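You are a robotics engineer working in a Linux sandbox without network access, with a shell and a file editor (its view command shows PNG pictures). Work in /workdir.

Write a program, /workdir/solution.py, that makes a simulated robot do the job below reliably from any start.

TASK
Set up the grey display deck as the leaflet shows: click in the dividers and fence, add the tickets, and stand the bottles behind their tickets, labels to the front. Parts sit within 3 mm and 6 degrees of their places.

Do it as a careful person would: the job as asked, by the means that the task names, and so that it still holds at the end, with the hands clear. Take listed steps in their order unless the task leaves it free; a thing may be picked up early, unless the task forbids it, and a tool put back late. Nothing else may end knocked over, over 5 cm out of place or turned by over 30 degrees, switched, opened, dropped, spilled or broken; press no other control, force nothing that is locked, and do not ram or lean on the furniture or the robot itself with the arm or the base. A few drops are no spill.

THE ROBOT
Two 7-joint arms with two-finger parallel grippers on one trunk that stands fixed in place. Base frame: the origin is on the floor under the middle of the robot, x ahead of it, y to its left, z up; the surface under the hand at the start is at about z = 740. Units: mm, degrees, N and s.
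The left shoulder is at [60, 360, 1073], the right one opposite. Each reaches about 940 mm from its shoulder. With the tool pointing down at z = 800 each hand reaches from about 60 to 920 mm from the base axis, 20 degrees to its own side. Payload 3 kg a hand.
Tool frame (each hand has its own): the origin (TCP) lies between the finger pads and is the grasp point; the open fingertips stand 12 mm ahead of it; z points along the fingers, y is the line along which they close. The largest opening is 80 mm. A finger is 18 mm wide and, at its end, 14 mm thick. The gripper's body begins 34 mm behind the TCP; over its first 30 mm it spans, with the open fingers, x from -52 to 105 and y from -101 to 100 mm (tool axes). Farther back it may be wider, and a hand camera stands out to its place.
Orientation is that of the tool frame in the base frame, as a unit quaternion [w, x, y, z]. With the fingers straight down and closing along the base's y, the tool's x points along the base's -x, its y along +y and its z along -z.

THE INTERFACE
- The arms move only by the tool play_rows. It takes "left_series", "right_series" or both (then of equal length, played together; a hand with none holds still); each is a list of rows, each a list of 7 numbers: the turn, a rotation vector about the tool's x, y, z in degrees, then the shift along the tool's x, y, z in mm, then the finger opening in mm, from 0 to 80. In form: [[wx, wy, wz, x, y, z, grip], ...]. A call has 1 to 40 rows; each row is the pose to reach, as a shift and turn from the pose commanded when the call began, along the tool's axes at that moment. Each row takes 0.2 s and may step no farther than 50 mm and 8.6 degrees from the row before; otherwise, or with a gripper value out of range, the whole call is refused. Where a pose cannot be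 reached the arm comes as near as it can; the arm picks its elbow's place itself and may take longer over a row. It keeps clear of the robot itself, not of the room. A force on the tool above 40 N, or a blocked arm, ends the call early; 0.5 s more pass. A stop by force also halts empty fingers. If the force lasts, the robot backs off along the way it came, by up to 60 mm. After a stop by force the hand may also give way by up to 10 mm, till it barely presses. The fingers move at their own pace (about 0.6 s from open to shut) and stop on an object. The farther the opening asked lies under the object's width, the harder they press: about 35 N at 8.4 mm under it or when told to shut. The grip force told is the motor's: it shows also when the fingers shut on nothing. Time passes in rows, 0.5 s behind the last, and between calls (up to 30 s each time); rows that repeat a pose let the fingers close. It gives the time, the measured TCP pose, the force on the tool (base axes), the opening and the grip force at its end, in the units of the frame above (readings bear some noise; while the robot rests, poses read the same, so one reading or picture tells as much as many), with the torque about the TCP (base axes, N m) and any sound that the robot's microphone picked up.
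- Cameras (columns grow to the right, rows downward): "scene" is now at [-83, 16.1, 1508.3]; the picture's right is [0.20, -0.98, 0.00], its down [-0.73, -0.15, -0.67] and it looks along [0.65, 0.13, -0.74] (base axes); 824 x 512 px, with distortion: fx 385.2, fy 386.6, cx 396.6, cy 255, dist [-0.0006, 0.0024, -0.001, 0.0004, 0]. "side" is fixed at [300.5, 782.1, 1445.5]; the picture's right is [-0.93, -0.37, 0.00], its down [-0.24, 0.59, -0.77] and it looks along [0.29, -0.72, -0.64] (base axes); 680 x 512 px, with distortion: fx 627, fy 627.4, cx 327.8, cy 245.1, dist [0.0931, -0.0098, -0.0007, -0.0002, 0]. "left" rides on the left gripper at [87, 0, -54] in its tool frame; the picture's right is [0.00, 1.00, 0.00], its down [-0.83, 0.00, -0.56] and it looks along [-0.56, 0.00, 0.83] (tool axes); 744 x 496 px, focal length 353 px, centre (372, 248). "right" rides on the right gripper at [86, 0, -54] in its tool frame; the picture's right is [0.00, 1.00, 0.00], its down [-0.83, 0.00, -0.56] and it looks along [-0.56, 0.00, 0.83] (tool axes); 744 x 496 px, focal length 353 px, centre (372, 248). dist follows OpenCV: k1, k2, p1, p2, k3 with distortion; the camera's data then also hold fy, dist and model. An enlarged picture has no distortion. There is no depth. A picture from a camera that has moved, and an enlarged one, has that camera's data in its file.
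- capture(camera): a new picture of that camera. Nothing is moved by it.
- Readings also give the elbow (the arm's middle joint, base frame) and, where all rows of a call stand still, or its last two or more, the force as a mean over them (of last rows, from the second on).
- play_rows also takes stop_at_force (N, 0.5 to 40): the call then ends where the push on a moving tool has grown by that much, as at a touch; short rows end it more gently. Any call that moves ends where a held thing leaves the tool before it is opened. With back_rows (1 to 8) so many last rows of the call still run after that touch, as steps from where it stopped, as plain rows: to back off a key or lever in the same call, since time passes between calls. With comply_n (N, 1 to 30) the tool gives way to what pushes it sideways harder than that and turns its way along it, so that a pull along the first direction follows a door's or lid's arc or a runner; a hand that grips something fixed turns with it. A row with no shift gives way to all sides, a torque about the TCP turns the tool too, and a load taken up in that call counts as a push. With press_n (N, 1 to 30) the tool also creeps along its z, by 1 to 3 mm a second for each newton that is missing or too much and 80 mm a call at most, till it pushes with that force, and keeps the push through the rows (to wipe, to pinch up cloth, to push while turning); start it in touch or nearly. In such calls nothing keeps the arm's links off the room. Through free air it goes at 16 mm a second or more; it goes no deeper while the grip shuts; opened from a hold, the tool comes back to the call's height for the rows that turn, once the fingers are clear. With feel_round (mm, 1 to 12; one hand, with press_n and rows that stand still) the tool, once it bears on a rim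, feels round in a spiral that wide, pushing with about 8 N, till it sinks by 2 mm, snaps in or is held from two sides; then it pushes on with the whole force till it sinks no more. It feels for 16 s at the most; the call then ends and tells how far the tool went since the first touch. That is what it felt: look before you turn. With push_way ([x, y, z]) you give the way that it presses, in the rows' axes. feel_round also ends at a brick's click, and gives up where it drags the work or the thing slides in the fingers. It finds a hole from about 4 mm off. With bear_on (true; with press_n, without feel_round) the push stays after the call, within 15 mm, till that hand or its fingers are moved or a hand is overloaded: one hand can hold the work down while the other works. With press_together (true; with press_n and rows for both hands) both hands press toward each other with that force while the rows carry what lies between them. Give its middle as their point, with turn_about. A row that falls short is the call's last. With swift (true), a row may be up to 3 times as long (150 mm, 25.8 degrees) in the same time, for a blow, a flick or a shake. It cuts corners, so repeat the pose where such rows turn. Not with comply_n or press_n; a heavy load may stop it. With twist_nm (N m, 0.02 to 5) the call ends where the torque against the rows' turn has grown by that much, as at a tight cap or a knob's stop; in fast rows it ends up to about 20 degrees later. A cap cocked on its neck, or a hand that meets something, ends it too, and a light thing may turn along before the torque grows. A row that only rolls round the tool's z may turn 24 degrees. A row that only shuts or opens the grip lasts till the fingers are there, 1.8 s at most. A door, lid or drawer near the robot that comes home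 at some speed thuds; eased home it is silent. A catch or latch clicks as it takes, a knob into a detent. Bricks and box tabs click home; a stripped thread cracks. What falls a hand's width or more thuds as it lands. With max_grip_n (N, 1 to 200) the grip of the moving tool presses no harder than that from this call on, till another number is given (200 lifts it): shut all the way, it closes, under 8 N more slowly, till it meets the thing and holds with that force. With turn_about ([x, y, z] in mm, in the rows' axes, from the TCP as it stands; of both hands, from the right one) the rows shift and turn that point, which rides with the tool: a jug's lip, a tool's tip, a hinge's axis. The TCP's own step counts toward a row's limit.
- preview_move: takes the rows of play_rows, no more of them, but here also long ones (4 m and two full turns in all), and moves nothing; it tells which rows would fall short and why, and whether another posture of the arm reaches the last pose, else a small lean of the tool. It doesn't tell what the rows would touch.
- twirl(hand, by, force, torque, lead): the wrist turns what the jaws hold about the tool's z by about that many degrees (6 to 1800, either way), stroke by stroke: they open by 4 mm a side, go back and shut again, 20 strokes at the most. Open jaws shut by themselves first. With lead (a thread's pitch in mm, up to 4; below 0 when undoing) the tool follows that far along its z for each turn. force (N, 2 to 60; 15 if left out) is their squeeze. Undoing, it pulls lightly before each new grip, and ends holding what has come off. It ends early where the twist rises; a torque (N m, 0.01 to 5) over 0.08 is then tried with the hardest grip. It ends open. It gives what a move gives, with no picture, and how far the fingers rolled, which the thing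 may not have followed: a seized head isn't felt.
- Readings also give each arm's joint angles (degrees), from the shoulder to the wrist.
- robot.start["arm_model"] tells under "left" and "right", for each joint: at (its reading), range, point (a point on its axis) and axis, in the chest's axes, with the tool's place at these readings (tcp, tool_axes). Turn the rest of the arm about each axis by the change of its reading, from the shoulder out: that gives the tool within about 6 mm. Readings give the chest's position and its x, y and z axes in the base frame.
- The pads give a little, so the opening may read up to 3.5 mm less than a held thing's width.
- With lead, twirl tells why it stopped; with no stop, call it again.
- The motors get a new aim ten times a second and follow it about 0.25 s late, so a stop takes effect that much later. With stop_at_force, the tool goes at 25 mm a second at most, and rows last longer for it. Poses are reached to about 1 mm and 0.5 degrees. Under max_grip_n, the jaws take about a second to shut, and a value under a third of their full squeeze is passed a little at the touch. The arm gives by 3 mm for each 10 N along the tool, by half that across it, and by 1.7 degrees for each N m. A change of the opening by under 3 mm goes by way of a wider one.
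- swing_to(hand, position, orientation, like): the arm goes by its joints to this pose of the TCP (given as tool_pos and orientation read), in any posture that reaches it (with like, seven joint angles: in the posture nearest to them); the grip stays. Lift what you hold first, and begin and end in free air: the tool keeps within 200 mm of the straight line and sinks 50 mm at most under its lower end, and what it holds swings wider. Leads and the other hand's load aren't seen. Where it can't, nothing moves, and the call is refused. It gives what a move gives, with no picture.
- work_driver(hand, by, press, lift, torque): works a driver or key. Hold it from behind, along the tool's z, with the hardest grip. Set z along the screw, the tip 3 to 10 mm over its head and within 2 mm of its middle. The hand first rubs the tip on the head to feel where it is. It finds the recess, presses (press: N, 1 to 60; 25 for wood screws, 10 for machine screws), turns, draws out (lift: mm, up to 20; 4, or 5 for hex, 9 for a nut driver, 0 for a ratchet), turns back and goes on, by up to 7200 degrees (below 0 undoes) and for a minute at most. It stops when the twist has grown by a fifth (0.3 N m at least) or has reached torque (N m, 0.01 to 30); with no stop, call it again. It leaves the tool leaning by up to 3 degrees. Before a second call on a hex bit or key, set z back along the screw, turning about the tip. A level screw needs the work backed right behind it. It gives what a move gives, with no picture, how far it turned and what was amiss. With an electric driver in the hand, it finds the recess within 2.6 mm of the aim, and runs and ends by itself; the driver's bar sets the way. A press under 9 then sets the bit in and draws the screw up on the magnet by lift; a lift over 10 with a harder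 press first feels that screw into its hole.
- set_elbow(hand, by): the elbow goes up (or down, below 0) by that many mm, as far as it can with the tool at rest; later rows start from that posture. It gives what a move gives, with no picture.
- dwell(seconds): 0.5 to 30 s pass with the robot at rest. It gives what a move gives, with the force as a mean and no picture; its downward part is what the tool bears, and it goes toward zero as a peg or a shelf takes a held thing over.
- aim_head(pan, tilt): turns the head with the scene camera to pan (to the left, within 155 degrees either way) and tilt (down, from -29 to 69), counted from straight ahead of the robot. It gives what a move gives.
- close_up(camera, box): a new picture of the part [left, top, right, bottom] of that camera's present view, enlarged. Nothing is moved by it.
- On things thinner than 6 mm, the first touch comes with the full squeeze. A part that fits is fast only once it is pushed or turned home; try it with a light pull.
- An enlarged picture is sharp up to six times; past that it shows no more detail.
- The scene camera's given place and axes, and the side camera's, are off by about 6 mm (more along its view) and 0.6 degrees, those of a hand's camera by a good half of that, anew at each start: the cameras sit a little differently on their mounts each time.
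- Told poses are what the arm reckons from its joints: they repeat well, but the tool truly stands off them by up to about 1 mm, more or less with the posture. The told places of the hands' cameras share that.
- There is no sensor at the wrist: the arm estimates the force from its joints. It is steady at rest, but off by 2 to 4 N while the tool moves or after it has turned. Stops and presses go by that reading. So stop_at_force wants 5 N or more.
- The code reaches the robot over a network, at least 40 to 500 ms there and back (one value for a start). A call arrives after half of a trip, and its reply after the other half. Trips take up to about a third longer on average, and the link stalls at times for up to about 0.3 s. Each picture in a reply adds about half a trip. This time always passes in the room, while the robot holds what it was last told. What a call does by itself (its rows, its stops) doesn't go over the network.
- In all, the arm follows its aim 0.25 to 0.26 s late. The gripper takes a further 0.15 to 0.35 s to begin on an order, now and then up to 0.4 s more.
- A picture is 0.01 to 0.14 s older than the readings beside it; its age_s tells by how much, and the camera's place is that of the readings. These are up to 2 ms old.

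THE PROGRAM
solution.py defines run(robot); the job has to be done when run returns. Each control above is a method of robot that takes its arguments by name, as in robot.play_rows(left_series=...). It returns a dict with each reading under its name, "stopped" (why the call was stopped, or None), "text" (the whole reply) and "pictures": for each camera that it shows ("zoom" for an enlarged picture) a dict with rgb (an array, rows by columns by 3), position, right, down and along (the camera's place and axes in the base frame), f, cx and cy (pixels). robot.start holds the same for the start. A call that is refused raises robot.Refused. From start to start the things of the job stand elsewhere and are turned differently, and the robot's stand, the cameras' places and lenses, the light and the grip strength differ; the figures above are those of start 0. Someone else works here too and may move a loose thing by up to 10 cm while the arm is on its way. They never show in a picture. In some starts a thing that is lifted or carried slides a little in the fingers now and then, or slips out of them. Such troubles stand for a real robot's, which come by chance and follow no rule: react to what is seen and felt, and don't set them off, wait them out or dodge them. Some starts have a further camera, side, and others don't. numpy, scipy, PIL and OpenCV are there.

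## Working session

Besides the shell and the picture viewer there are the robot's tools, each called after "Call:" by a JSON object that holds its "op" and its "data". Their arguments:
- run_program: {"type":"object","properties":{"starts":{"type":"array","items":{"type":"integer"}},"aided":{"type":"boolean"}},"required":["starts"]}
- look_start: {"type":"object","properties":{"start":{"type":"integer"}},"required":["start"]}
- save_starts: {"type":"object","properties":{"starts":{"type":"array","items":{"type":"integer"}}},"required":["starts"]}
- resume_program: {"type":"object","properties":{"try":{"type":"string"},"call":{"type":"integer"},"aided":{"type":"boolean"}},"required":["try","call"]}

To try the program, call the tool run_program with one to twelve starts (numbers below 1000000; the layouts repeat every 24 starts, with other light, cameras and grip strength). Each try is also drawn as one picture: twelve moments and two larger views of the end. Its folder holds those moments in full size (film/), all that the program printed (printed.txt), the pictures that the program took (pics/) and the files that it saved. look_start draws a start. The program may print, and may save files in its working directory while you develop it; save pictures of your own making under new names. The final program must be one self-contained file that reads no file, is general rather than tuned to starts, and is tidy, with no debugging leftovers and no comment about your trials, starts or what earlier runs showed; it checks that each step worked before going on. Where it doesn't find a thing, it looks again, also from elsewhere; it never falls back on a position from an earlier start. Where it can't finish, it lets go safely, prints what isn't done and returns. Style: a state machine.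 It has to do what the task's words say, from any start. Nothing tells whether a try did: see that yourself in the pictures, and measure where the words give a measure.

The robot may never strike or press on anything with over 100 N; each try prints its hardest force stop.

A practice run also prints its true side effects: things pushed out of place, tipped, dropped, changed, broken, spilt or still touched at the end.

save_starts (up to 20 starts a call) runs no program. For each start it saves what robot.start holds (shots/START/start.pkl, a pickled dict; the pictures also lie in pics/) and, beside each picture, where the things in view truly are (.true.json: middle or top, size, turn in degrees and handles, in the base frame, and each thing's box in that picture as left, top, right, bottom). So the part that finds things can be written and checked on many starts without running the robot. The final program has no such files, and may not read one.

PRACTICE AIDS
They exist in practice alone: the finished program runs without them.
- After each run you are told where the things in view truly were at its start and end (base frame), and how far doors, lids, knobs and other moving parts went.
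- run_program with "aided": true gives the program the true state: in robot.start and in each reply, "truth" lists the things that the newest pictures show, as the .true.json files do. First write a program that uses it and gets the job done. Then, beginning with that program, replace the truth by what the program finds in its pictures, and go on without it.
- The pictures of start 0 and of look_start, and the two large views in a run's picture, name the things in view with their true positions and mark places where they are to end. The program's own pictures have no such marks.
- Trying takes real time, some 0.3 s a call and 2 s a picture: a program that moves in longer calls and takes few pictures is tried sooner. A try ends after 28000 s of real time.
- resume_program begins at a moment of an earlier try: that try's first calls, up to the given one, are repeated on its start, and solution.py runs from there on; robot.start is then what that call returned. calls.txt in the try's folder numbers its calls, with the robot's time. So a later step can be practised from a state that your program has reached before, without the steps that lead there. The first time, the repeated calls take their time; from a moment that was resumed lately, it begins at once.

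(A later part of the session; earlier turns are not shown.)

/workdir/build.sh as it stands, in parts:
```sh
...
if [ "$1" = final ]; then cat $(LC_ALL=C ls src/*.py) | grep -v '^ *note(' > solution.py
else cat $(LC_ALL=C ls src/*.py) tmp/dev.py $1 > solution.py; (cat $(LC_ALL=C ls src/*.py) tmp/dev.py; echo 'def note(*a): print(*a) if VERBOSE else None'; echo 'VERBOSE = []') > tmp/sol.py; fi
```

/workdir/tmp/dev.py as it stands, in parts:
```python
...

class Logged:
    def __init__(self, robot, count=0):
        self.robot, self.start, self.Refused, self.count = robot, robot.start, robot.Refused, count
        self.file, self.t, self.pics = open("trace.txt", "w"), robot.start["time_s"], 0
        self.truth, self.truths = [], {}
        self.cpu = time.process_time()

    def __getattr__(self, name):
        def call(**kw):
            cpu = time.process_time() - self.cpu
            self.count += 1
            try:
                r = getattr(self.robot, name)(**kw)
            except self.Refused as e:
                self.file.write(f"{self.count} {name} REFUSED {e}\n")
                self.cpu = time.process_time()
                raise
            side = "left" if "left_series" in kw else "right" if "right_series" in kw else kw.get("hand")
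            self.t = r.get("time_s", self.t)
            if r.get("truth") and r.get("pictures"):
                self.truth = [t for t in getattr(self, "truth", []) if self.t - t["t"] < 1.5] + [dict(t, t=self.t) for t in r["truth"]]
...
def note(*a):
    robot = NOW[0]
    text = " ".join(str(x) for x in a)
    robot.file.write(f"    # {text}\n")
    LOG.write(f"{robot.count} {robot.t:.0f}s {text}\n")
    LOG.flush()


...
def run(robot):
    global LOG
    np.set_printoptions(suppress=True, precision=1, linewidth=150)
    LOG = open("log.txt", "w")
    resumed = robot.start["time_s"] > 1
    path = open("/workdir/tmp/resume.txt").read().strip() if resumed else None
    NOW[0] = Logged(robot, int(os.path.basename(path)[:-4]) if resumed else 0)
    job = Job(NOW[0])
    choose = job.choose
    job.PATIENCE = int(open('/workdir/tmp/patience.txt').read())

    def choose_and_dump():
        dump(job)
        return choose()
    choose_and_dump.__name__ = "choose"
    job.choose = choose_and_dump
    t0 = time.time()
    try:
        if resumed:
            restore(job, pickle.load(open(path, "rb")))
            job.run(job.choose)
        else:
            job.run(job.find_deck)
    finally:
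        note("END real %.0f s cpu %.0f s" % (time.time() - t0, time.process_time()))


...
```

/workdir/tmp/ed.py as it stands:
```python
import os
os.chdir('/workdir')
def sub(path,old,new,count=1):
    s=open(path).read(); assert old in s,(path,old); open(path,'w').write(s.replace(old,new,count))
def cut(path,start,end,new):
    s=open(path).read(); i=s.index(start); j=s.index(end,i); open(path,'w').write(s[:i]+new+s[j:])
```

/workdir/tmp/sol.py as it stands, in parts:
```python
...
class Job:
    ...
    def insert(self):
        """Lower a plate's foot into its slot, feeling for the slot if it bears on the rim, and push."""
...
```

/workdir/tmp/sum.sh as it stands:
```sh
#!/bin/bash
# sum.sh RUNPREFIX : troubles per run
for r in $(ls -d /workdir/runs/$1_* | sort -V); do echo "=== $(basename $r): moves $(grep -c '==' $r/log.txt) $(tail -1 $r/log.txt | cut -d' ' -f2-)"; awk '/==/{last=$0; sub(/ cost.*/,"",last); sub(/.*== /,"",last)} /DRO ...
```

Call:
{"op": "run_program", "data": {"starts": [23,24,25,26,28,30], "aided": true}}

```text
start 23: the program ran to its end; ended at 3395 s after 1747 calls; force stops 0; side effects: none; picture: runs/022_start23/film.png
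truly, at the start (base frame, mm): pine price ticket middle [509.0, 34.0, 759.0], turned -113.0 degrees; small pine disinfectant bottle middle [526.0, 219.0, 762.0], turned -89.0 degrees; small pine disinfectant bottle middle [540.0, 419.0, 763.0], turned -75.0 degrees; whitener price ticket middle [538.0, -61.0, 759.0], turned -91.0 degrees; small fabric whitener bottle middle [614.0, 312.0, 762.0], turned -96.0 degrees; small fabric whitener bottle middle [517.0, -178.0, 762.0], turned 178.0 degrees; rose price ticket middle [519.0, 104.0, 759.0], turned -108.0 degrees; small rose floor cleaner bottle middle [746.0, 362.0, 763.0], turned 169.0 degrees; small rose floor cleaner bottle middle [746.0, 234.0, 811.0], turned 40.0 degrees; lane divider middle [638.0, -108.0, 769.0], turned -72.0 degrees; lane divider middle [619.0, -192.0, 769.0], turned -56.0 degrees; front fence middle [736.0, -262.0, 756.0], turned -5.0 degrees; thumb nut middle [680.0, 493.0, 747.0], turned 90.0 degrees; offer peg middle [560.0, 558.0, 752.0], turned 90.0 degrees; offer peg middle [620.0, 558.0, 752.0], turned 90.0 degrees; thumb nut middle [710.0, 555.0, 747.0], turned 90.0 degrees
truly, at the end (base frame, mm): pine price ticket middle [601.0, 122.0, 773.0], turned -89.0 degrees; small pine disinfectant bottle middle [728.0, 120.0, 829.0], turned -90.0 degrees; small pine disinfectant bottle middle [672.0, 121.0, 829.0], turned -90.0 degrees; whitener price ticket middle [601.0, 50.0, 769.0], turned -90.0 degrees; small fabric whitener bottle middle [672.0, 50.0, 829.0], turned -90.0 degrees; small fabric whitener bottle middle [729.0, 50.0, 829.0], turned -89.0 degrees; rose price ticket middle [601.0, -20.0, 769.0], turned -90.0 degrees; small rose floor cleaner bottle middle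 [672.0, -21.0, 829.0], turned -91.0 degrees; small rose floor cleaner bottle middle [729.0, -21.0, 829.0], turned -91.0 degrees; lane divider middle [705.0, 15.0, 779.0], turned -90.0 degrees; lane divider middle [705.0, 85.0, 779.0], turned -90.0 degrees; front fence middle [630.0, 50.0, 766.0], turned 90.0 degrees; offer peg middle [560.0, 558.0, 752.0], turned 90.0 degrees; drink mix name block middle [560.0, 645.0, 756.0], turned -85.0 degrees; offer peg middle [620.0, 558.0, 752.0], turned 90.0 degrees
The display is set up.

start 24: the program ran to its end; ended at 14561 s after 9288 calls; force stops 0; side effects: none; picture: runs/022_start24/film.png
truly, at the start (base frame, mm): pine price ticket middle [504.0, 95.0, 759.0], turned -77.0 degrees; small pine disinfectant bottle middle [597.0, 241.0, 762.0], turned -91.0 degrees; small pine disinfectant bottle middle [623.0, 402.0, 763.0], turned -92.0 degrees; whitener price ticket middle [520.0, -67.0, 759.0], turned 35.0 degrees; small fabric whitener bottle middle [626.0, 314.0, 762.0], turned -91.0 degrees; small fabric whitener bottle middle [438.0, -45.0, 762.0], turned -173.0 degrees; rose price ticket middle [564.0, 151.0, 759.0], turned -96.0 degrees; small rose floor cleaner bottle middle [795.0, 379.0, 763.0], turned -175.0 degrees; small rose floor cleaner bottle middle [755.0, 235.0, 811.0], turned 40.0 degrees; lane divider middle [719.0, -120.0, 769.0], turned -105.0 degrees; lane divider middle [705.0, -176.0, 769.0], turned -78.0 degrees; front fence middle [588.0, -245.0, 756.0], turned -9.0 degrees; thumb nut middle [680.0, 493.0, 747.0], turned 90.0 degrees; offer peg middle [620.0, 558.0, 752.0], turned 90.0 degrees; offer peg middle [560.0, 558.0, 752.0], turned 90.0 degrees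; thumb nut middle [710.0, 555.0, 747.0], turned 90.0 degrees
truly, at the end (base frame, mm): pine price ticket middle [601.0, 121.0, 769.0], turned -90.0 degrees; small pine disinfectant bottle middle [729.0, 121.0, 829.0], turned -91.0 degrees; small pine disinfectant bottle middle [672.0, 120.0, 829.0], turned -92.0 degrees; whitener price ticket middle [601.0, 50.0, 769.0], turned -90.0 degrees; small fabric whitener bottle middle [671.0, 51.0, 829.0], turned -89.0 degrees; small fabric whitener bottle middle [728.0, 51.0, 829.0], turned -89.0 degrees; rose price ticket middle [601.0, -20.0, 769.0], turned -90.0 degrees; small rose floor cleaner bottle middle [671.0, -20.0, 829.0], turned -91.0 degrees; small rose floor cleaner bottle middle [728.0, -21.0, 829.0], turned -91.0 degrees; lane divider middle [704.0, 15.0, 779.0], turned -90.0 degrees; lane divider middle [704.0, 86.0, 779.0], turned -90.0 degrees; front fence middle [630.0, 50.0, 766.0], turned 90.0 degrees; offer peg middle [560.0, 558.0, 752.0], turned 90.0 degrees; drink mix name block middle [560.0, 645.0, 756.0], turned -85.0 degrees; offer peg middle [620.0, 558.0, 752.0], turned 90.0 degrees
The display is set up.

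start 25: the program ran to its end; ended at 2526 s after 1157 calls; force stops 0; side effects: none; picture: runs/022_start25/film.png
truly, at the start (base frame, mm): pine price ticket middle [540.0, -15.0, 759.0], turned 112.0 degrees; small pine disinfectant bottle middle [597.0, 176.0, 762.0], turned -84.0 degrees; small pine disinfectant bottle middle [627.0, 366.0, 763.0], turned -87.0 degrees; whitener price ticket middle [483.0, -56.0, 759.0], turned -76.0 degrees; small fabric whitener bottle middle [580.0, 266.0, 762.0], turned -91.0 degrees; small fabric whitener bottle middle [470.0, -180.0, 762.0], turned -178.0 degrees; rose price ticket middle [547.0, 72.0, 759.0], turned -86.0 degrees; small rose floor cleaner bottle middle [787.0, 315.0, 763.0], turned -169.0 degrees; small rose floor cleaner bottle middle [748.0, 186.0, 811.0], turned 40.0 degrees; lane divider middle [734.0, -182.0, 769.0], turned -95.0 degrees; lane divider middle [594.0, -196.0, 769.0], turned -61.0 degrees; front fence middle [721.0, -307.0, 756.0], turned -1.0 degrees; thumb nut middle [680.0, 443.0, 747.0], turned 90.0 degrees; offer peg middle [560.0, 508.0, 752.0], turned 90.0 degrees; offer peg middle [620.0, 508.0, 752.0], turned 90.0 degrees; thumb nut middle [710.0, 505.0, 747.0], turned 90.0 degrees
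truly, at the end (base frame, mm): pine price ticket middle [601.0, 71.0, 769.0], turned -90.0 degrees; small pine disinfectant bottle middle [449.0, 48.0, 811.0], turned 163.0 degrees; small pine disinfectant bottle middle [627.0, 366.0, 763.0], turned -87.0 degrees; whitener price ticket middle [601.0, 0.0, 769.0], turned -90.0 degrees; small fabric whitener bottle middle [580.0, 266.0, 762.0], turned -91.0 degrees; small fabric whitener bottle middle [470.0, -180.0, 762.0], turned -178.0 degrees; rose price ticket middle [601.0, -70.0, 769.0], turned -90.0 degrees; small rose floor cleaner bottle middle [787.0, 315.0, 763.0], turned -169.0 degrees; small rose floor cleaner bottle middle [748.0, 186.0, 811.0], turned 40.0 degrees; lane divider middle [705.0, 35.0, 779.0], turned -90.0 degrees; lane divider middle [705.0, -35.0, 779.0], turned -90.0 degrees; front fence middle [630.0, 0.0, 766.0], turned 90.0 degrees; offer peg middle [560.0, 508.0, 752.0], turned 90.0 degrees; drink mix name block middle [560.0, 595.0, 756.0], turned -85.0 degrees; offer peg middle [620.0, 508.0, 752.0], turned 90.0 degrees; pine name block middle [632.0, 595.0, 756.0], turned -88.0 degrees
Not done: the back pine bottle, the back whitener bottle, the back rose bottle, the front pine bottle, the front whitener bottle, the front rose bottle

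start 26: the program ran to its end; ended at 1228 s after 602 calls; force stops 0; side effects: none; picture: runs/022_start26/film.png
truly, at the start (base frame, mm): pine price ticket middle [577.0, 127.0, 759.0], turned -168.0 degrees; small pine disinfectant bottle middle [665.0, 260.0, 762.0], turned -92.0 degrees; small pine disinfectant bottle middle [682.0, 465.0, 763.0], turned -85.0 degrees; whitener price ticket middle [648.0, -86.0, 759.0], turned -130.0 degrees; small fabric whitener bottle middle [681.0, 376.0, 762.0], turned -89.0 degrees; small fabric whitener bottle middle [571.0, -118.0, 762.0], turned -177.0 degrees; rose price ticket middle [598.0, 180.0, 759.0], turned -91.0 degrees; small rose floor cleaner bottle middle [889.0, 434.0, 763.0], turned 149.0 degrees; small rose floor cleaner bottle middle [795.0, 291.0, 811.0], turned 45.0 degrees; lane divider middle [742.0, -66.0, 769.0], turned -110.0 degrees; lane divider middle [769.0, -120.0, 769.0], turned -87.0 degrees; front fence middle [753.0, -216.0, 756.0], turned -27.0 degrees; thumb nut middle [730.0, 543.0, 747.0], turned 90.0 degrees; offer peg middle [610.0, 608.0, 752.0], turned 90.0 degrees; offer peg middle [670.0, 608.0, 752.0], turned 90.0 degrees; thumb nut middle [760.0, 605.0, 747.0], turned 90.0 degrees
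truly, at the end (base frame, mm): pine price ticket middle [577.0, 127.0, 759.0], turned -168.0 degrees; small pine disinfectant bottle middle [665.0, 260.0, 762.0], turned -92.0 degrees; small pine disinfectant bottle middle [682.0, 465.0, 763.0], turned -85.0 degrees; whitener price ticket middle [648.0, -86.0, 759.0], turned -130.0 degrees; small fabric whitener bottle middle [681.0, 376.0, 762.0], turned -89.0 degrees; small fabric whitener bottle middle [571.0, -118.0, 762.0], turned -177.0 degrees; rose price ticket middle [598.0, 180.0, 759.0], turned -91.0 degrees; small rose floor cleaner bottle middle [889.0, 434.0, 763.0], turned 149.0 degrees; small rose floor cleaner bottle middle [795.0, 291.0, 811.0], turned 45.0 degrees; lane divider middle [742.0, -66.0, 769.0], turned -110.0 degrees; lane divider middle [769.0, -120.0, 769.0], turned -87.0 degrees; front fence middle [753.0, -216.0, 756.0], turned -27.0 degrees; offer peg middle [610.0, 608.0, 752.0], turned 90.0 degrees
Not done: everything

start 28: the program ran to its end; ended at 1714 s after 927 calls; force stops 0; side effects: none; picture: runs/022_start28/film.png
truly, at the start (base frame, mm): pine price ticket middle [523.0, 74.0, 759.0], turned -61.0 degrees; small pine disinfectant bottle middle [621.0, 220.0, 762.0], turned -92.0 degrees; small pine disinfectant bottle middle [622.0, 414.0, 763.0], turned -91.0 degrees; whitener price ticket middle [557.0, -51.0, 759.0], turned -92.0 degrees; small fabric whitener bottle middle [592.0, 325.0, 762.0], turned -85.0 degrees; small fabric whitener bottle middle [454.0, -64.0, 762.0], turned -160.0 degrees; rose price ticket middle [534.0, 146.0, 759.0], turned -151.0 degrees; small rose floor cleaner bottle middle [843.0, 372.0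, 763.0], turned 171.0 degrees; small rose floor cleaner bottle middle [757.0, 243.0, 811.0], turned 44.0 degrees; lane divider middle [645.0, -113.0, 769.0], turned -99.0 degrees; lane divider middle [601.0, -169.0, 769.0], turned -76.0 degrees; front fence middle [704.0, -264.0, 756.0], turned -27.0 degrees; thumb nut middle [680.0, 493.0, 747.0], turned 90.0 degrees; offer peg middle [560.0, 558.0, 752.0], turned 90.0 degrees; offer peg middle [620.0, 558.0, 752.0], turned 90.0 degrees; thumb nut middle [710.0, 555.0, 747.0], turned 90.0 degrees
truly, at the end (base frame, mm): pine price ticket middle [601.0, 121.0, 769.0], turned -90.0 degrees; small pine disinfectant bottle middle [672.0, 121.0, 829.0], turned -91.0 degrees; small pine disinfectant bottle middle [728.0, 121.0, 829.0], turned -90.0 degrees; whitener price ticket middle [601.0, 51.0, 769.0], turned -90.0 degrees; small fabric whitener bottle middle [728.0, 50.0, 829.0], turned -90.0 degrees; small fabric whitener bottle middle [671.0, 50.0, 829.0], turned -89.0 degrees; rose price ticket middle [601.0, -20.0, 769.0], turned -90.0 degrees; small rose floor cleaner bottle middle [671.0, -21.0, 829.0], turned -89.0 degrees; small rose floor cleaner bottle middle [729.0, -20.0, 829.0], turned -90.0 degrees; lane divider middle [704.0, 15.0, 779.0], turned -90.0 degrees; lane divider middle [704.0, 86.0, 779.0], turned -90.0 degrees; front fence middle [630.0, 50.0, 766.0], turned 90.0 degrees; offer peg middle [560.0, 558.0, 752.0], turned 90.0 degrees; drink mix name block middle [560.0, 645.0, 756.0], turned -85.0 degrees; offer peg middle [620.0, 558.0, 752.0], turned 90.0 degrees
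The display is set up.

start 30: the program did not end by itself; ended at 37816 s after 27091 calls; force stops 0; side effects: none; picture: runs/022_start30/film.png
truly, at the start (base frame, mm): pine price ticket middle [565.0, 93.0, 759.0], turned -117.0 degrees; small pine disinfectant bottle middle [681.0, 292.0, 762.0], turned -89.0 degrees; small pine disinfectant bottle middle [683.0, 446.0, 763.0], turned -89.0 degrees; whitener price ticket middle [563.0, -5.0, 759.0], turned -81.0 degrees; small fabric whitener bottle middle [676.0, 363.0, 762.0], turned -91.0 degrees; small fabric whitener bottle middle [564.0, -147.0, 762.0], turned -179.0 degrees; rose price ticket middle [514.0, 100.0, 759.0], turned -66.0 degrees; small rose floor cleaner bottle middle [825.0, 419.0, 763.0], turned -172.0 degrees; small rose floor cleaner bottle middle [807.0, 286.0, 811.0], turned 45.0 degrees; lane divider middle [732.0, -61.0, 769.0], turned -91.0 degrees; lane divider middle [779.0, -123.0, 769.0], turned -73.0 degrees; front fence middle [841.0, -202.0, 756.0], turned 12.0 degrees; shelf display leaflet middle [962.0, 107.0, 873.0], turned -89.0 degrees; thumb nut middle [730.0, 543.0, 747.0], turned 90.0 degrees; offer peg middle [610.0, 608.0, 752.0], turned 90.0 degrees
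truly, at the end (base frame, mm): pine price ticket middle [651.0, 170.0, 769.0], turned -90.0 degrees; small pine disinfectant bottle middle [708.0, 329.0, 811.0], turned -143.0 degrees; small pine disinfectant bottle middle [419.0, 455.0, 762.0], turned 87.0 degrees; whitener price ticket middle [651.0, 100.0, 769.0], turned -90.0 degrees; small fabric whitener bottle middle [733.0, 104.0, 788.0], turned -90.0 degrees; small fabric whitener bottle middle [529.0, -105.0, 811.0], turned 142.0 degrees; rose price ticket middle [651.0, 30.0, 769.0], turned -90.0 degrees; small rose floor cleaner bottle middle [825.0, 419.0, 763.0], turned -172.0 degrees; small rose floor cleaner bottle middle [516.0, 60.0, 811.0], turned 102.0 degrees; lane divider middle [755.0, 135.0, 779.0], turned -90.0 degrees; lane divider middle [754.0, 65.0, 779.0], turned -90.0 degrees; front fence middle [680.0, 100.0, 766.0], turned 90.0 degrees
```

```bash
cd /workdir; du -sh runs/022*; for r in 23 24 25 26 28 30; do echo $r $(grep -c == runs/022_start$r/log.txt) $(tail -1 runs/022_start$r/log.txt | cut -c1-100); done; df -h /workdir | tail -1
```

```text
877M	runs/022_start23
1.7G	runs/022_start24
683M	runs/022_start25
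125M	runs/022_start26
318M	runs/022_start28
4.1G	runs/022_start30
23 31 1747 3395s END real 2845 s cpu 674 s
24 606 9288 14561s END real 10243 s cpu 1933 s
25 10 1157 2526s END real 2144 s cpu 501 s
26 0 602 1228s END real 1037 s cpu 160 s
28 24 927 1714s END real 1683 s cpu 354 s
30 1916 27090 37814s set False 0.0 [ 0.4 -0.7 0.6]
/dev/vda        252G   13G   69G  15% /
```

```bash
cd /workdir && rm -rf runs/022_start30/pics/[1-9][0-9][0-9][0-9]* ; for r in 23 25 26 28; do tmp/sum.sh 022 2>/dev/null | awk -v r="022_start$r:" '/^===/{p=($2==r)} p' | cut -c1-150 | head -24; done
```

```text
=== 022_start23: moves 31 3395s END real 2845 s cpu 674 s
   76 159s show: the right arm was stopped: stopped in row 9 (right hand): the held thing left the tool; the commanded pose is now th  <the left divid
   231 432s align: the right arm was stopped: stopped in row 2 (right hand): the held thing left the tool; the commanded pose is now   <the pine ticke
   280 526s take: the rose bottle slipped out of the fingers  <the back rose bottle left>
   347 661s look_again: the rose bottle is nowhere to be seen  <the back rose bottle left>
   412 791s look_again: the rose bottle is nowhere to be seen  <the back rose bottle left>
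   442 859s approach: the rose bottle is not where it was  <the back rose bottle left>
   471 920s approach: the left hand cannot reach there  <the back rose bottle left>
   539 1057s look_again: the rose bottle is nowhere to be seen  <the back rose bottle left>
   605 1194s look_again: the rose bottle is nowhere to be seen  <the back rose bottle left>
   670 1332s look_again: the rose bottle is nowhere to be seen  <the back rose bottle left>
   736 1464s look_again: the rose bottle is nowhere to be seen  <the back rose bottle left>
   802 1602s look_again: the rose bottle is nowhere to be seen  <the back rose bottle left>
   948 1856s DROP pine bottle [132.  118.8  74.2]
   1016 1996s look_again: the pine bottle is nowhere to be seen  <the back pine bottle left>
   1083 2132s look_again: the pine bottle is nowhere to be seen  <the back pine bottle left>
   1150 2270s look_again: the pine bottle is nowhere to be seen  <the back pine bottle left>
   1212 2404s look_again: the pine bottle is nowhere to be seen  <the back pine bottle left>
   1278 2539s look_again: the pine bottle is nowhere to be seen  <the back pine bottle left>
   1344 2675s look_again: the pine bottle is nowhere to be seen  <the back pine bottle left>
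   1406 2810s look_again: the pine bottle is nowhere to be seen  <the back pine bottle left>
   1480 2941s DROP whitener bottle [140.8  -0.6  12.1]
   1574 3079s DROP rose bottle [ 64.  128.  185.6]
   1642 3217s look_again: the pine bottle is nowhere to be seen  <the front rose bottle left>
=== 022_start25: moves 10 2526s END real 2144 s cpu 501 s
   99 209s DROP fence [ 114.6 -200.6   92.1]
   253 500s DROP pine bottle [-139.9   48.6   42.6]
   319 640s look_again: the pine bottle is nowhere to be seen  <the back pine bottle left>
   387 786s look_again: the pine bottle is nowhere to be seen  <the back pine bottle left>
   448 928s look_again: the pine bottle is nowhere to be seen  <the back pine bottle left>
   512 1072s look_again: the pine bottle is nowhere to be seen  <the back pine bottle left>
   578 1217s look_again: the pine bottle is nowhere to be seen  <the back pine bottle left>
   641 1363s look_again: the pine bottle is nowhere to be seen  <the back pine bottle left>
   708 1508s look_again: the pine bottle is nowhere to be seen  <the back pine bottle left>
   773 1652s look_again: the pine bottle is nowhere to be seen  <the back pine bottle left>
   836 1798s look_again: the pine bottle is nowhere to be seen  <the back pine bottle left>
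   902 1945s look_again: the pine bottle is nowhere to be seen  <the back pine bottle left>
   965 2090s look_again: the pine bottle is nowhere to be seen  <the back pine bottle left>
   1027 2235s look_again: the pine bottle is nowhere to be seen  <the back pine bottle left>
   1092 2380s look_again: the pine bottle is nowhere to be seen  <the back pine bottle left>
   1157 2526s look_again: the pine bottle is nowhere to be seen  <the back pine bottle left>
=== 022_start26: moves 0 1228s END real 1037 s cpu 160 s
   41 84s survey: the fingers did not find the deck's floor  <>
   81 166s survey: the fingers did not find the deck's floor  <>
   121 247s survey: the fingers did not find the deck's floor  <>
   159 327s survey: the fingers did not find the deck's floor  <>
   200 409s survey: the fingers did not find the deck's floor  <>
   240 493s survey: the fingers did not find the deck's floor  <>
   278 572s survey: the fingers did not find the deck's floor  <>
   318 652s survey: the fingers did not find the deck's floor  <>
   359 735s survey: the fingers did not find the deck's floor  <>
   401 816s survey: the fingers did not find the deck's floor  <>
   441 896s survey: the fingers did not find the deck's floor  <>
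   480 977s survey: the fingers did not find the deck's floor  <>
   521 1059s survey: the fingers did not find the deck's floor  <>
   562 1143s survey: the fingers did not find the deck's floor  <>
   601 1223s survey: the fingers did not find the deck's floor  <>
=== 022_start28: moves 24 1714s END real 1683 s cpu 354 s
   165 300s DROP whitener ticket [ 3.5 -0.3 44.5]
   312 568s DROP pine bottle [-75.4 102.8  83. ]
   434 783s DROP pine bottle [78.3 69.  44.3]
   500 922s look_again: the pine bottle is nowhere to be seen  <the front pine bottle left>
   563 1056s look_again: the pine bottle is nowhere to be seen  <the front pine bottle left>
   626 1196s look_again: the pine bottle is nowhere to be seen  <the front pine bottle left>
   660 1264s align: the label is not to be seen  <the back pine bottle left>
   667 1271s align: the label is not to be seen  <the back pine bottle left>
   770 1428s DROP whitener bottle [-137.1 -100.9  112.2]
   838 1577s look_again: the whitener bottle is nowhere to be seen  <the front whitener bottle left>
901 1676s cpu1.2 play_rows l n6 p[668.6 358.8 986.7] z[-23 -97   0] q[-30  47  14  84  60 109  48] f[ 0 -1  0] gap 41.5  | the left wrist leant on som
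```

```bash
cd /workdir && for r in 24 30; do echo "#### $r"; grep "==\|DROP\|s [a-z_]*: \|dragged" runs/022_start$r/log.txt | cut -c1-150 | sed -n '7,30p'; done
```

```text
#### 24
203 362s == the back rose bottle left cost 2.4 grasp [  0.   0. 137.] 27.4 skew 0.0 tilt 0 to [729.8 -19.6 758. ] -180 
212 390s DROP rose bottle [166.4 183.2  42.7]
213 391s hover: the left arm was stopped: the held thing left the tool
241 451s == the back rose bottle left cost 2.3 grasp [  0.   0. 137.] 27.4 skew 0.0 tilt 0 to [729.8 -19.6 758. ] -180 
278 504s == the back whitener bottle right cost 4.3 grasp [ 2.7 -1.3 68.5] 48.0 skew 0.0 tilt 10 to [ 463.9 -124.3  740. ] 24 
295 540s == the back whitener bottle left cost 0.4 grasp [  0.   0. 137.] 27.4 skew 0.0 tilt 0 to [729.6  51.1 758. ] -180 
334 591s == the back pine bottle left cost 4.7 grasp [ 2.8  0.8 68.5] 48.0 skew 0.0 tilt 10 to [448.1 400.7 740. ] 24 
342 612s DROP pine bottle [-34.3 353.7  96.6]
343 613s carry: the left arm was stopped: the held thing left the tool
409 756s look_again: the pine bottle is nowhere to be seen
471 891s look_again: the pine bottle is nowhere to be seen
498 950s == the back pine bottle left cost 4.8 grasp [ 2.8  1.  68.5] 48.0 skew 0.0 tilt 10 to [448.1 400.7 740. ] 24 
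512 984s == the back pine bottle left cost 1.7 grasp [  0.   0. 137.] 27.4 skew 0.0 tilt 0 to [729.5 121.8 758. ] -180 
537 1019s == the front whitener bottle left cost 5.2 grasp [ 2.5 -1.3 69. ] 48.0 skew 0.0 tilt 20 to [448.5 115.7 740. ] 48 
553 1057s == the front whitener bottle right cost 0.5 grasp [  0.   0. 137.] 27.4 skew 0.0 tilt 0 to [672.6  51.  758. ] -180 
562 1081s DROP whitener bottle [-79.4  59.9 116.8]
563 1082s hover: the right arm was stopped: the held thing left the tool
603 1171s == the front whitener bottle left cost 4.9 grasp [ 0.7 -2.9 68. ] 48.0 skew 0.0 tilt 0 to [448.7  40.7 740. ] -24 
618 1201s == the front whitener bottle right cost 0.4 grasp [  0.   0. 137.] 27.4 skew 0.0 tilt 0 to [672.6  51.  758. ] -180 
656 1254s == the front pine bottle left cost 2.7 grasp [ 2.6 -1.4 68.5] 48.0 skew 0.0 tilt 13 to [508.3 295.8 740. ] 48 
659 1270s approach: the pine bottle is not where it was
723 1411s look_again: the pine bottle is nowhere to be seen
786 1546s look_again: the pine bottle is nowhere to be seen
852 1688s look_again: the pine bottle is nowhere to be seen
#### 30
212 382s == the back rose bottle left cost 2.4 grasp [  0.   0. 137.] 27.4 skew 0.0 tilt 8 to [780.   29.6 757.2] -180 
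221 406s DROP rose bottle [132.3 -71.1  65.5]
222 407s hover: the left arm was stopped: the held thing left the tool
290 542s look_again: the rose bottle is nowhere to be seen
356 677s look_again: the rose bottle is nowhere to be seen
385 742s == the back rose bottle left cost 6.0 grasp [-2.8 -1.  68.5] 48.0 skew 0.0 tilt 27 to [498.9 135.3 739.2] 72 
400 772s == the back rose bottle left cost 1.8 grasp [  0.   0. 137.] 27.4 skew 0.0 tilt 8 to [780.   29.6 757.2] -180 
426 802s == the back pine bottle left cost 3.9 grasp [ 2.9  0.8 68.5] 48.0 skew 0.0 tilt 11 to [498.8 465.3 739.2] 48 
440 837s == the back pine bottle left cost 1.0 grasp [  0.   0. 137.] 27.4 skew 0.0 tilt 0 to [779.9 171.1 757.2] -180 
450 854s DROP pine bottle [-67.1 323.   86.3]
451 856s hover: the left arm was stopped: the held thing left the tool
461 874s == the back pine bottle left cost 6.1 grasp [ 2.7 -1.4 68. ] 48.0 skew 0.0 tilt 2 to [498.8 465.3 739.2] 48 
461 874s approach: the left hand cannot reach there
479 915s == the back pine bottle left cost 10.3 grasp [ 6.8 -1.1 69.2] 48.0 skew 0.0 tilt 27 to [498.8 465.3 739.2] 48 
479 915s approach: the left hand cannot reach there
544 1056s look_again: the pine bottle is nowhere to be seen
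554 1076s == the back pine bottle left cost 12.8 grasp [  2.7  -1.4 134. ] 27.4 skew 0.0 tilt 3 to [513.9 240.3 739.2] 48 
571 1110s == the back pine bottle left cost 0.8 grasp [  0.   0. 137.] 27.4 skew 0.0 tilt 0 to [779.9 171.1 757.2] -180 
597 1143s == the back whitener bottle left cost 3.3 grasp [ 2.6 -1.3 68.5] 48.0 skew 0.0 tilt 12 to [603.8 345.3 739.2] 96 
611 1177s == the back whitener bottle left cost 0.8 grasp [  0.   0. 137.] 27.4 skew 0.0 tilt 0 to [779.9 100.4 757.2] -180 
621 1197s DROP whitener bottle [132.    0.1 100.4]
622 1198s hover: the left arm was stopped: the held thing left the tool
688 1340s look_again: the whitener bottle is nowhere to be seen
752 1478s look_again: the whitener bottle is nowhere to be seen
```

```bash
cd /workdir && tmp/lg 022_start26 0 45; awk '$1>=33 && $1<=41' runs/022_start26/trace.txt | cut -c1-260; echo; grep "==\|s [a-z_]*: " runs/022_start24/log.txt | cut -c1-150 | sed -n '60,64p'; tmp/lg 022_start24 2000 2030; echo; tmp/lg 022_start30 20000 20030
```

```text
40 83s floor 757.3000000000001 747.9696239323143 -0.6957838421615785 [-1.6  2.4  6.4]
41 84s survey: the fingers did not find the deck's floor
33 64s cpu0.0 play_rows l n1 p[ 733.3  105.2 1013.2] z[   0    0 -100] q[  12   35   11   78   -7   68 -146] f[ 3 -2 -3] gap 80.0  | 
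34 64s cpu0.0 capture left
35 69s cpu0.5 play_rows l n16 p[ 679.9  396.3 1079.2] z[   1    0 -100] q[  2  12  -6 102   2  66 -84] f[ 4 -1 -3] gap 80.0  | 
36 69s cpu0.0 capture left
37 77s cpu3.4 play_rows l n15 p[706.5 100.6 829.3] z[  -1    0 -100] q[30 44 -9 91  9 47 17] f[ 2  0 -2] gap 0.0  | 
38 79s cpu0.0 play_rows l n3 p[706.8 101.9 771.9] z[   0    1 -100] q[29 50 -8 89  9 42 17] f[ 1 -1 -1] gap 0.0  | 
39 81s cpu0.0 play_rows l n30 p[706.6 101.9 769.7] z[   0    0 -100] q[29 50 -8 89  9 41 17] f[1 1 0] gap 0.0 stop_at_force=6 | stopped in row 8 (left hand): the force on the tool changed by as much as was asked; the commanded pose now lies on the row's line, 
40 83s cpu0.0 play_rows l n5 p[706.7 101.7 769.6] z[   0    0 -100] q[29 50 -8 89  9 41 17] f[-2  2  6] gap 0.0 press_n=7.304216157838422 | 
41 84s cpu0.0 play_rows l n3 p[705.8 100.9 826.6] z[   0    0 -100] q[29 44 -9 91  9 45 17] f[3 0 0] gap 0.0  | 

1410 2642s == the back pine bottle left cost 1.2 grasp [  0.   0. 137.] 27.4 skew 0.0 tilt 0 to [673.3 281.  740. ] 96 
1424 2663s == the back pine bottle left cost 2.6 grasp [  0.   0. 137.] 27.4 skew 0.0 tilt 0 to [673.3 281.  740. ] 120 
1436 2682s == the back pine bottle left cost 1.2 grasp [  0.   0. 137.] 27.4 skew 0.0 tilt 0 to [673.3 281.  740. ] 96 
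1450 2703s == the back pine bottle left cost 2.6 grasp [  0.   0. 137.] 27.4 skew 0.0 tilt 0 to [673.3 281.  740. ] 120 
1462 2721s == the back pine bottle left cost 1.2 grasp [  0.   0. 137.] 27.4 skew 0.0 tilt 0 to [673.3 281.  740. ] 96 
2000 3513s  sight 0.64 [-0.1  0.  -0.   0.   0.  -3. ] TRUE d[-1.2  0.2 -0.1] yaw -15 tilt 0/0.0
2002 3517s  gap 26.6 [0.3 0.1 0.3]
2006 3524s   set False 0.4 [-1.1  0.1  1. ]
2008 3527s == the back pine bottle left cost 1.2 grasp [  0.   0. 137.] 27.4 skew 0.0 tilt 0 to [673.3 281.  740. ] 96 
2010 3531s  sight 0.68 [ 0.4  0.6  0.   0.   0.  -3. ] TRUE d[-0.6 -0.1 -0. ] yaw -12 tilt 0/0.0
2012 3532s  sight 0.75 [-0.3 -0.1 -0.2  0.   0.  -3. ] TRUE d[-0.8  0.2  0.1] yaw -9 tilt 0/0.0
2014 3536s  gap 26.4 [-0.  -0.3  0.7]
2020 3545s   set False -0.0 [-1.6 -0.6  1. ]
2022 3548s == the back pine bottle left cost 2.6 grasp [  0.   0. 137.] 27.4 skew 0.0 tilt 0 to [673.3 281.  740. ] 120 
2024 3552s  sight 0.63 [ 0.1 -1.5  0.2  0.   0.   0. ] TRUE d[-1.7 -0.3 -0.1] yaw -9 tilt 0/0.0
2026 3553s  sight 0.62 [ 0.   0.1  0.   0.   0.  -3. ] TRUE d[-1.6 -0.3 -0.2] yaw -6 tilt 0/0.0
2028 3556s  gap 26.4 [-0.1  0.  -0.2]

20001 28282s  sight 0.79 [-0.3  0.2  0.   0.   0.   3. ] TRUE d[-0.2 -0.3  1. ] yaw 8 tilt 0/0.0
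20003 28286s  gap 26.3 [-0.   0.5 -0.3]
20009 28293s   set False -0.1 [ 1.5 -0.4  1.9]
20011 28296s == the back whitener bottle left cost 1.7 grasp [  0.   0. 137.] 27.4 skew 0.0 tilt 0 to [ 529.  -104.7  739.2] 72 
20013 28298s  sight 0.80 [ 0.4  0.3 -0.3  0.   0.  -0.2] TRUE d[-0.9 -0.8  1.1] yaw 8 tilt 0/0.0
20015 28300s  sight 0.83 [-0.5  0.5 -0.1  0.   0.  -0. ] TRUE d[-0.3 -0.5  1.2] yaw 8 tilt 0/0.0
20017 28304s  gap 26.3 [ 0.4 -0.4  0.2]
20023 28311s   set False -0.1 [-2.1  0.8  0.5]
20025 28314s == the back whitener bottle left cost 1.7 grasp [  0.   0. 137.] 27.4 skew 0.0 tilt 0 to [ 529.  -104.7  739.2] 72 
20027 28317s  sight 0.83 [-1.2 -1.  -0.2  0.   0.  -3. ] TRUE d[-0.6 -0.9  1. ] yaw 11 tilt 0/0.0
20029 28319s  sight 0.81 [-0.1  0.3 -0.   0.   0.   3. ] TRUE d[-0.3 -0.9  1. ] yaw 8 tilt 0/0.0
```

```bash
cd /workdir && tmp/lg 022_start25 253 330 | head -8; tmp/lg 022_start23 225 266;  tmp/lg 022_start23 280 445 | head -16; awk '$1>=898 && $1<=903' runs/022_start28/trace.txt | cut -c1-330
```

```text
253 500s DROP pine bottle [-139.9   48.6   42.6]
254 501s hover: the left arm was stopped: the held thing left the tool
264 520s   hunt pine bottle 0.93 0.27 [515.7  23.2 839.7] TRUE d[-66.7  24.8 -28.7] yaw 176 tilt 0/77.3
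273 540s   hunt pine bottle 0.84 0.25 [502.7  18.7 843.7] TRUE d[-53.7  29.3 -32.7] yaw 14 tilt 0/64.1
283 561s   hunt pine bottle 0.64 0.19 [451.3  83.1 827.2] TRUE d[ -2.3 -35.1 -16.2] yaw -80 tilt 0/29.0
293 582s   hunt pine bottle 0.32 0.20 [562.1 -26.6 879.1] TRUE d[-113.1   74.6  -68.1] yaw -68 tilt 0/56.8
302 602s   hunt pine bottle 0.17 0.18 [ 532.3 -157.9  817.3] TRUE d[-83.3 205.9  -6.3] yaw 132 tilt 0/75.1
310 620s   hunt pine bottle 0.20 0.25 [571.4 145.9 880.3] TRUE d[-122.4  -97.9  -69.3] yaw -34 tilt 0/94.6
225 423s  gap 3.4 [ 0.2 -0.   0.7]
229 427s   fits 0.81[0.1 0.7 0. ] 0.82[0.1 0.7 0.1] 0.86[-0.3  1.1  2. ]
229 427s   kept 0.86 [-0.3  0.5  1.1  0.1  2.  -0.2] TRUE d[-0.9 -0.1 -1. ] yaw 0 tilt 0/2.4
231 432s align: the right arm was stopped: stopped in row 2 (right hand): the held thing left the tool; the commanded pose is now the measured one
243 455s   hunt pine ticket 0.21 0.90 [601.9 121.2 769.2] TRUE d[-0.9 -0.2 -0.2] yaw -0 tilt 0/0.2
243 455s == the pine ticket left cost 3.2 grasp [ 0.  0. 30.] 4.0 skew 0.0 tilt 0 to [602.2 121.1 749.8] -90 
246 468s  sight 0.84 [ 0.1  0.1 -0.1 -0.   0.  -0.5] TRUE d[-1.  -0.1  0.3] yaw 0 tilt 0/0.0
248 470s  sight 0.81 [ 0.  -0.  -0.1  0.  -0.   0.2] TRUE d[-0.9 -0.1  0.3] yaw 0 tilt 0/0.0
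250 473s  gap 3.5 [-0.2 -0.5  0.2]
255 478s   fits 0.81[-1.1  0.8  0. ] 0.83[-1.3  1.   0.3] 0.84[-1.5  1.2  1.2]
255 478s   kept 0.83 [-1.3  0.6  1.   0.1  0.3 -0.2] TRUE d[-1.5 -0.3 -0.8] yaw 1 tilt 0/0.6
261 484s   fits 0.72[ 1.1 -0.1  0. ] 0.76[ 1.2 -0.1 -0.1] 0.75[ 1.7 -0.2 -1.2]
261 484s   kept 0.76 [ 1.2  0.3 -0.1  0.  -0.1  0.1] TRUE d[-0.7 -0.3 -0.3] yaw 0 tilt 1/0.1
262 486s   aim [ 0.2  0.4 11.4  0.1  0.  -0. ]
263 488s   lowered False 0.3 [-1.2  0.1  2.4] False
264 490s   pressed -0.0 [-9.1  4.1 21.1] False
280 526s take: the rose bottle slipped out of the fingers
291 546s   hunt rose bottle 0.43 0.30 [780.  240.9 777. ] TRUE d[-33.   -6.9  34. ] yaw 76 tilt 0/106.3
300 565s   hunt rose bottle 0.47 0.29 [771.2 236.8 803.7] TRUE d[-24.2  -2.8   7.3] yaw -163 tilt 0/72.8
309 583s   hunt rose bottle 0.85 0.28 [746.  229.9 810.7] TRUE d[1.  4.1 0.3] yaw 26 tilt 0/21.7
319 604s   hunt rose bottle 0.17 0.30 [639.1 208.5 852.1] TRUE d[107.9  25.5 -41.1] yaw -142 tilt 0/110.8
328 624s   hunt rose bottle 0.34 0.34 [660.1 197.7 832.1] TRUE d[ 86.9  36.3 -21.1] yaw -94 tilt 0/66.8
337 643s   hunt rose bottle 0.18 0.17 [ 898.5 -384.3  856.3] TRUE d[-151.5  618.3  -45.3] yaw -101 tilt 0/135.7
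347 661s   hunt rose bottle 0.13 0.09 [ 661.7 -378.3  832. ] TRUE d[ 85.3 612.3 -21. ] yaw 110 tilt 0/90.2
347 661s look_again: the rose bottle is nowhere to be seen
356 680s   hunt rose bottle 0.43 0.31 [781.1 225.6 780.8] TRUE d[-34.1   8.4  30.2] yaw -114 tilt 0/108.9
365 698s   hunt rose bottle 0.43 0.37 [760.3 193.  773.5] TRUE d[-13.3  41.   37.5] yaw -89 tilt 0/85.9
374 717s   hunt rose bottle 0.77 0.36 [743.6 226.7 815.1] TRUE d[ 3.4  7.3 -4.1] yaw 20 tilt 0/22.6
384 736s   hunt rose bottle 0.32 0.35 [683.6 233.7 829.1] TRUE d[ 63.4   0.3 -18.1] yaw 178 tilt 0/129.6
394 756s   hunt rose bottle 0.24 0.39 [673.6 175.3 824.3] TRUE d[ 73.4  58.7 -13.3] yaw 157 tilt 0/123.2
403 774s   hunt rose bottle 0.16 0.22 [ 902.8 -350.1  874.8] TRUE d[-155.8  584.1  -63.8] yaw 168 tilt 0/110.8
412 791s   hunt rose bottle 0.17 0.09 [ 647.6 -348.   856.6] TRUE d[ 99.4 582.  -45.6] yaw 77 tilt 0/92.2
898 1670s cpu0.0 play_rows l n7 p[659.1 314.3 808.9] z[-23 -97   0] q[-24  65  12  78  58 101  37] f[-1 -1  5] gap 45.5 stop_at_force=8 | 
899 1671s cpu0.0 play_rows l n1 p[659.1 314.4 808.9] z[-23 -97   0] q[-24  65  12  78  58 101  37] f[ 1 -1  0] gap 57.7  | 
900 1673s cpu0.0 play_rows l n4 p[669.1 358.3 806.7] z[-23 -97   0] q[-27  70  11  70  56 106  39] f[ 1 -2  0] gap 57.7  | 
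901 1676s cpu1.2 play_rows l n6 p[668.6 358.8 986.7] z[-23 -97   0] q[-30  47  14  84  60 109  48] f[ 0 -1  0] gap 41.5  | the left wrist leant on something, up to 5 N
902 1680s cpu0.0 swing_to l n0 p[657.5 309.2 986.5] z[   0    0 -100] q[  -7   14   12  113   -4   53 -125] f[ -1 -13  -2] gap 41.5  | 
903 1682s cpu0.0 play_rows l n3 p[657.9 309.4 952.9] z[   0    0 -100] q[  -7   17   12  115   -5   49 -124] f[  0 -14   0] gap 41.5  | 
```

```bash
cd /workdir && python - <<'EOF'
import sys; sys.path.insert(0,'tmp')
from ed import *
sub('tmp/dev.py','''            cpu = time.process_time() - self.cpu
''','''            cpu = time.process_time() - self.cpu
            if time.time() - self.began > 1700:
                raise OutOfTime()
''')
sub('tmp/dev.py','''class Logged:
    def __init__(self, robot, count=0):
''','''class OutOfTime(Exception):
    pass


class Logged:
    def __init__(self, robot, count=0):
        self.began = time.time()
''')
sub('tmp/dev.py','''    finally:
        note("END''','''    except OutOfTime:
        print("OUT OF REAL TIME")
    finally:
        note("END''')
EOF
tmp/lg 022_start30 750 1100 | grep -v "sight\|gap\|set \|fits\|kept\|label\|aim" | cut -c1-140 | grep -v "hunt.* 0\.[0-3][0-9] \[" | head -24; echo; grep "==\|s [a-z_]*: " runs/022_start24/log.txt | cut -c1-140 | sed -n '36,52p'
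```

```text
752 1478s look_again: the whitener bottle is nowhere to be seen
761 1498s   hunt whitener bottle 0.70 0.40 [729.5 124.3 804.7] TRUE d[  3.5 -20.3 -16.7] yaw 70 tilt 85/103.1
780 1544s   hunt whitener bottle 0.39 0.44 [659.5  98.  846.4] TRUE d[ 73.5   6.  -58.4] yaw 30 tilt 85/158.3
818 1622s look_again: the whitener bottle is nowhere to be seen
845 1687s   hunt whitener bottle 0.33 0.44 [702.7 118.3 825.1] TRUE d[ 30.3 -14.3 -37.1] yaw -113 tilt 85/94.1
863 1725s   hunt whitener bottle 0.45 0.43 [862.3 636.4 811. ] TRUE d[-129.3 -532.4  -23. ] yaw 63 tilt 85/126.6
882 1763s look_again: the whitener bottle is nowhere to be seen
891 1783s   hunt whitener bottle 0.50 0.43 [733.9 110.8 788.8] TRUE d[-0.9 -6.8 -0.8] yaw -95 tilt 85/86.7
947 1904s   hunt whitener bottle 0.13 0.42 [628.8 580.2 874.7] TRUE d[ 104.2 -476.2  -86.7] yaw -119 tilt 85/124.1
947 1904s look_again: the whitener bottle is nowhere to be seen
956 1924s   hunt whitener bottle 0.64 0.43 [732.6 116.1 790.1] TRUE d[  0.4 -12.1  -2.1] yaw 85 tilt 85/88.1
973 1968s   hunt whitener bottle 0.34 0.49 [664.2  97.  853.5] TRUE d[ 68.8   7.  -65.5] yaw 146 tilt 85/166.9
1012 2046s look_again: the whitener bottle is nowhere to be seen
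1076 2186s look_again: the whitener bottle is nowhere to be seen

995 1937s == the back pine bottle left cost 1.2 grasp [  0.   0. 137.] 27.4 skew 0.0 tilt 0 to [673.3 281.  740. ] 96 
1009 1956s == the back pine bottle left cost 1.2 grasp [  0.   0. 137.] 27.4 skew 0.0 tilt 0 to [673.3 281.  740. ] 96 
1023 1975s == the back pine bottle left cost 1.2 grasp [  0.   0. 137.] 27.4 skew 0.0 tilt 0 to [673.3 281.  740. ] 96 
1036 1994s == the back pine bottle left cost 1.2 grasp [  0.   0. 137.] 27.4 skew 0.0 tilt 0 to [673.3 281.  740. ] 96 
1050 2012s == the back pine bottle left cost 1.2 grasp [  0.   0. 137.] 27.4 skew 0.0 tilt 0 to [673.3 281.  740. ] 96 
1063 2031s == the back pine bottle left cost 1.2 grasp [  0.   0. 137.] 27.4 skew 0.0 tilt 0 to [673.3 281.  740. ] 96 
1077 2050s == the back pine bottle left cost 1.2 grasp [  0.   0. 137.] 27.4 skew 0.0 tilt 0 to [673.3 281.  740. ] 96 
1091 2070s == the back pine bottle left cost 1.2 grasp [  0.   0. 137.] 27.4 skew 0.0 tilt 0 to [673.3 281.  740. ] 96 
1103 2088s == the back pine bottle left cost 1.2 grasp [  0.   0. 137.] 27.4 skew 0.0 tilt 0 to [673.3 281.  740. ] 96 
1115 2106s == the back pine bottle left cost 1.2 grasp [  0.   0. 137.] 27.4 skew 0.0 tilt 0 to [673.3 281.  740. ] 96 
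1119 2111s approach: the pine bottle is not where it was
1184 2250s look_again: the pine bottle is nowhere to be seen
1249 2391s look_again: the pine bottle is nowhere to be seen
1258 2410s == the back pine bottle left cost 2.6 grasp [  0.   0. 137.] 27.4 skew 0.0 tilt 0 to [673.3 281.  740. ] 120 
1272 2436s == the back pine bottle left cost 1.2 grasp [  0.   0. 137.] 27.4 skew 0.0 tilt 0 to [673.3 281.  740. ] 96 
1286 2457s == the back pine bottle left cost 2.6 grasp [  0.   0. 137.] 27.4 skew 0.0 tilt 0 to [673.3 281.  740. ] 120 
1300 2478s == the back pine bottle left cost 1.2 grasp [  0.   0. 137.] 27.4 skew 0.0 tilt 0 to [673.3 281.  740. ] 96 
```

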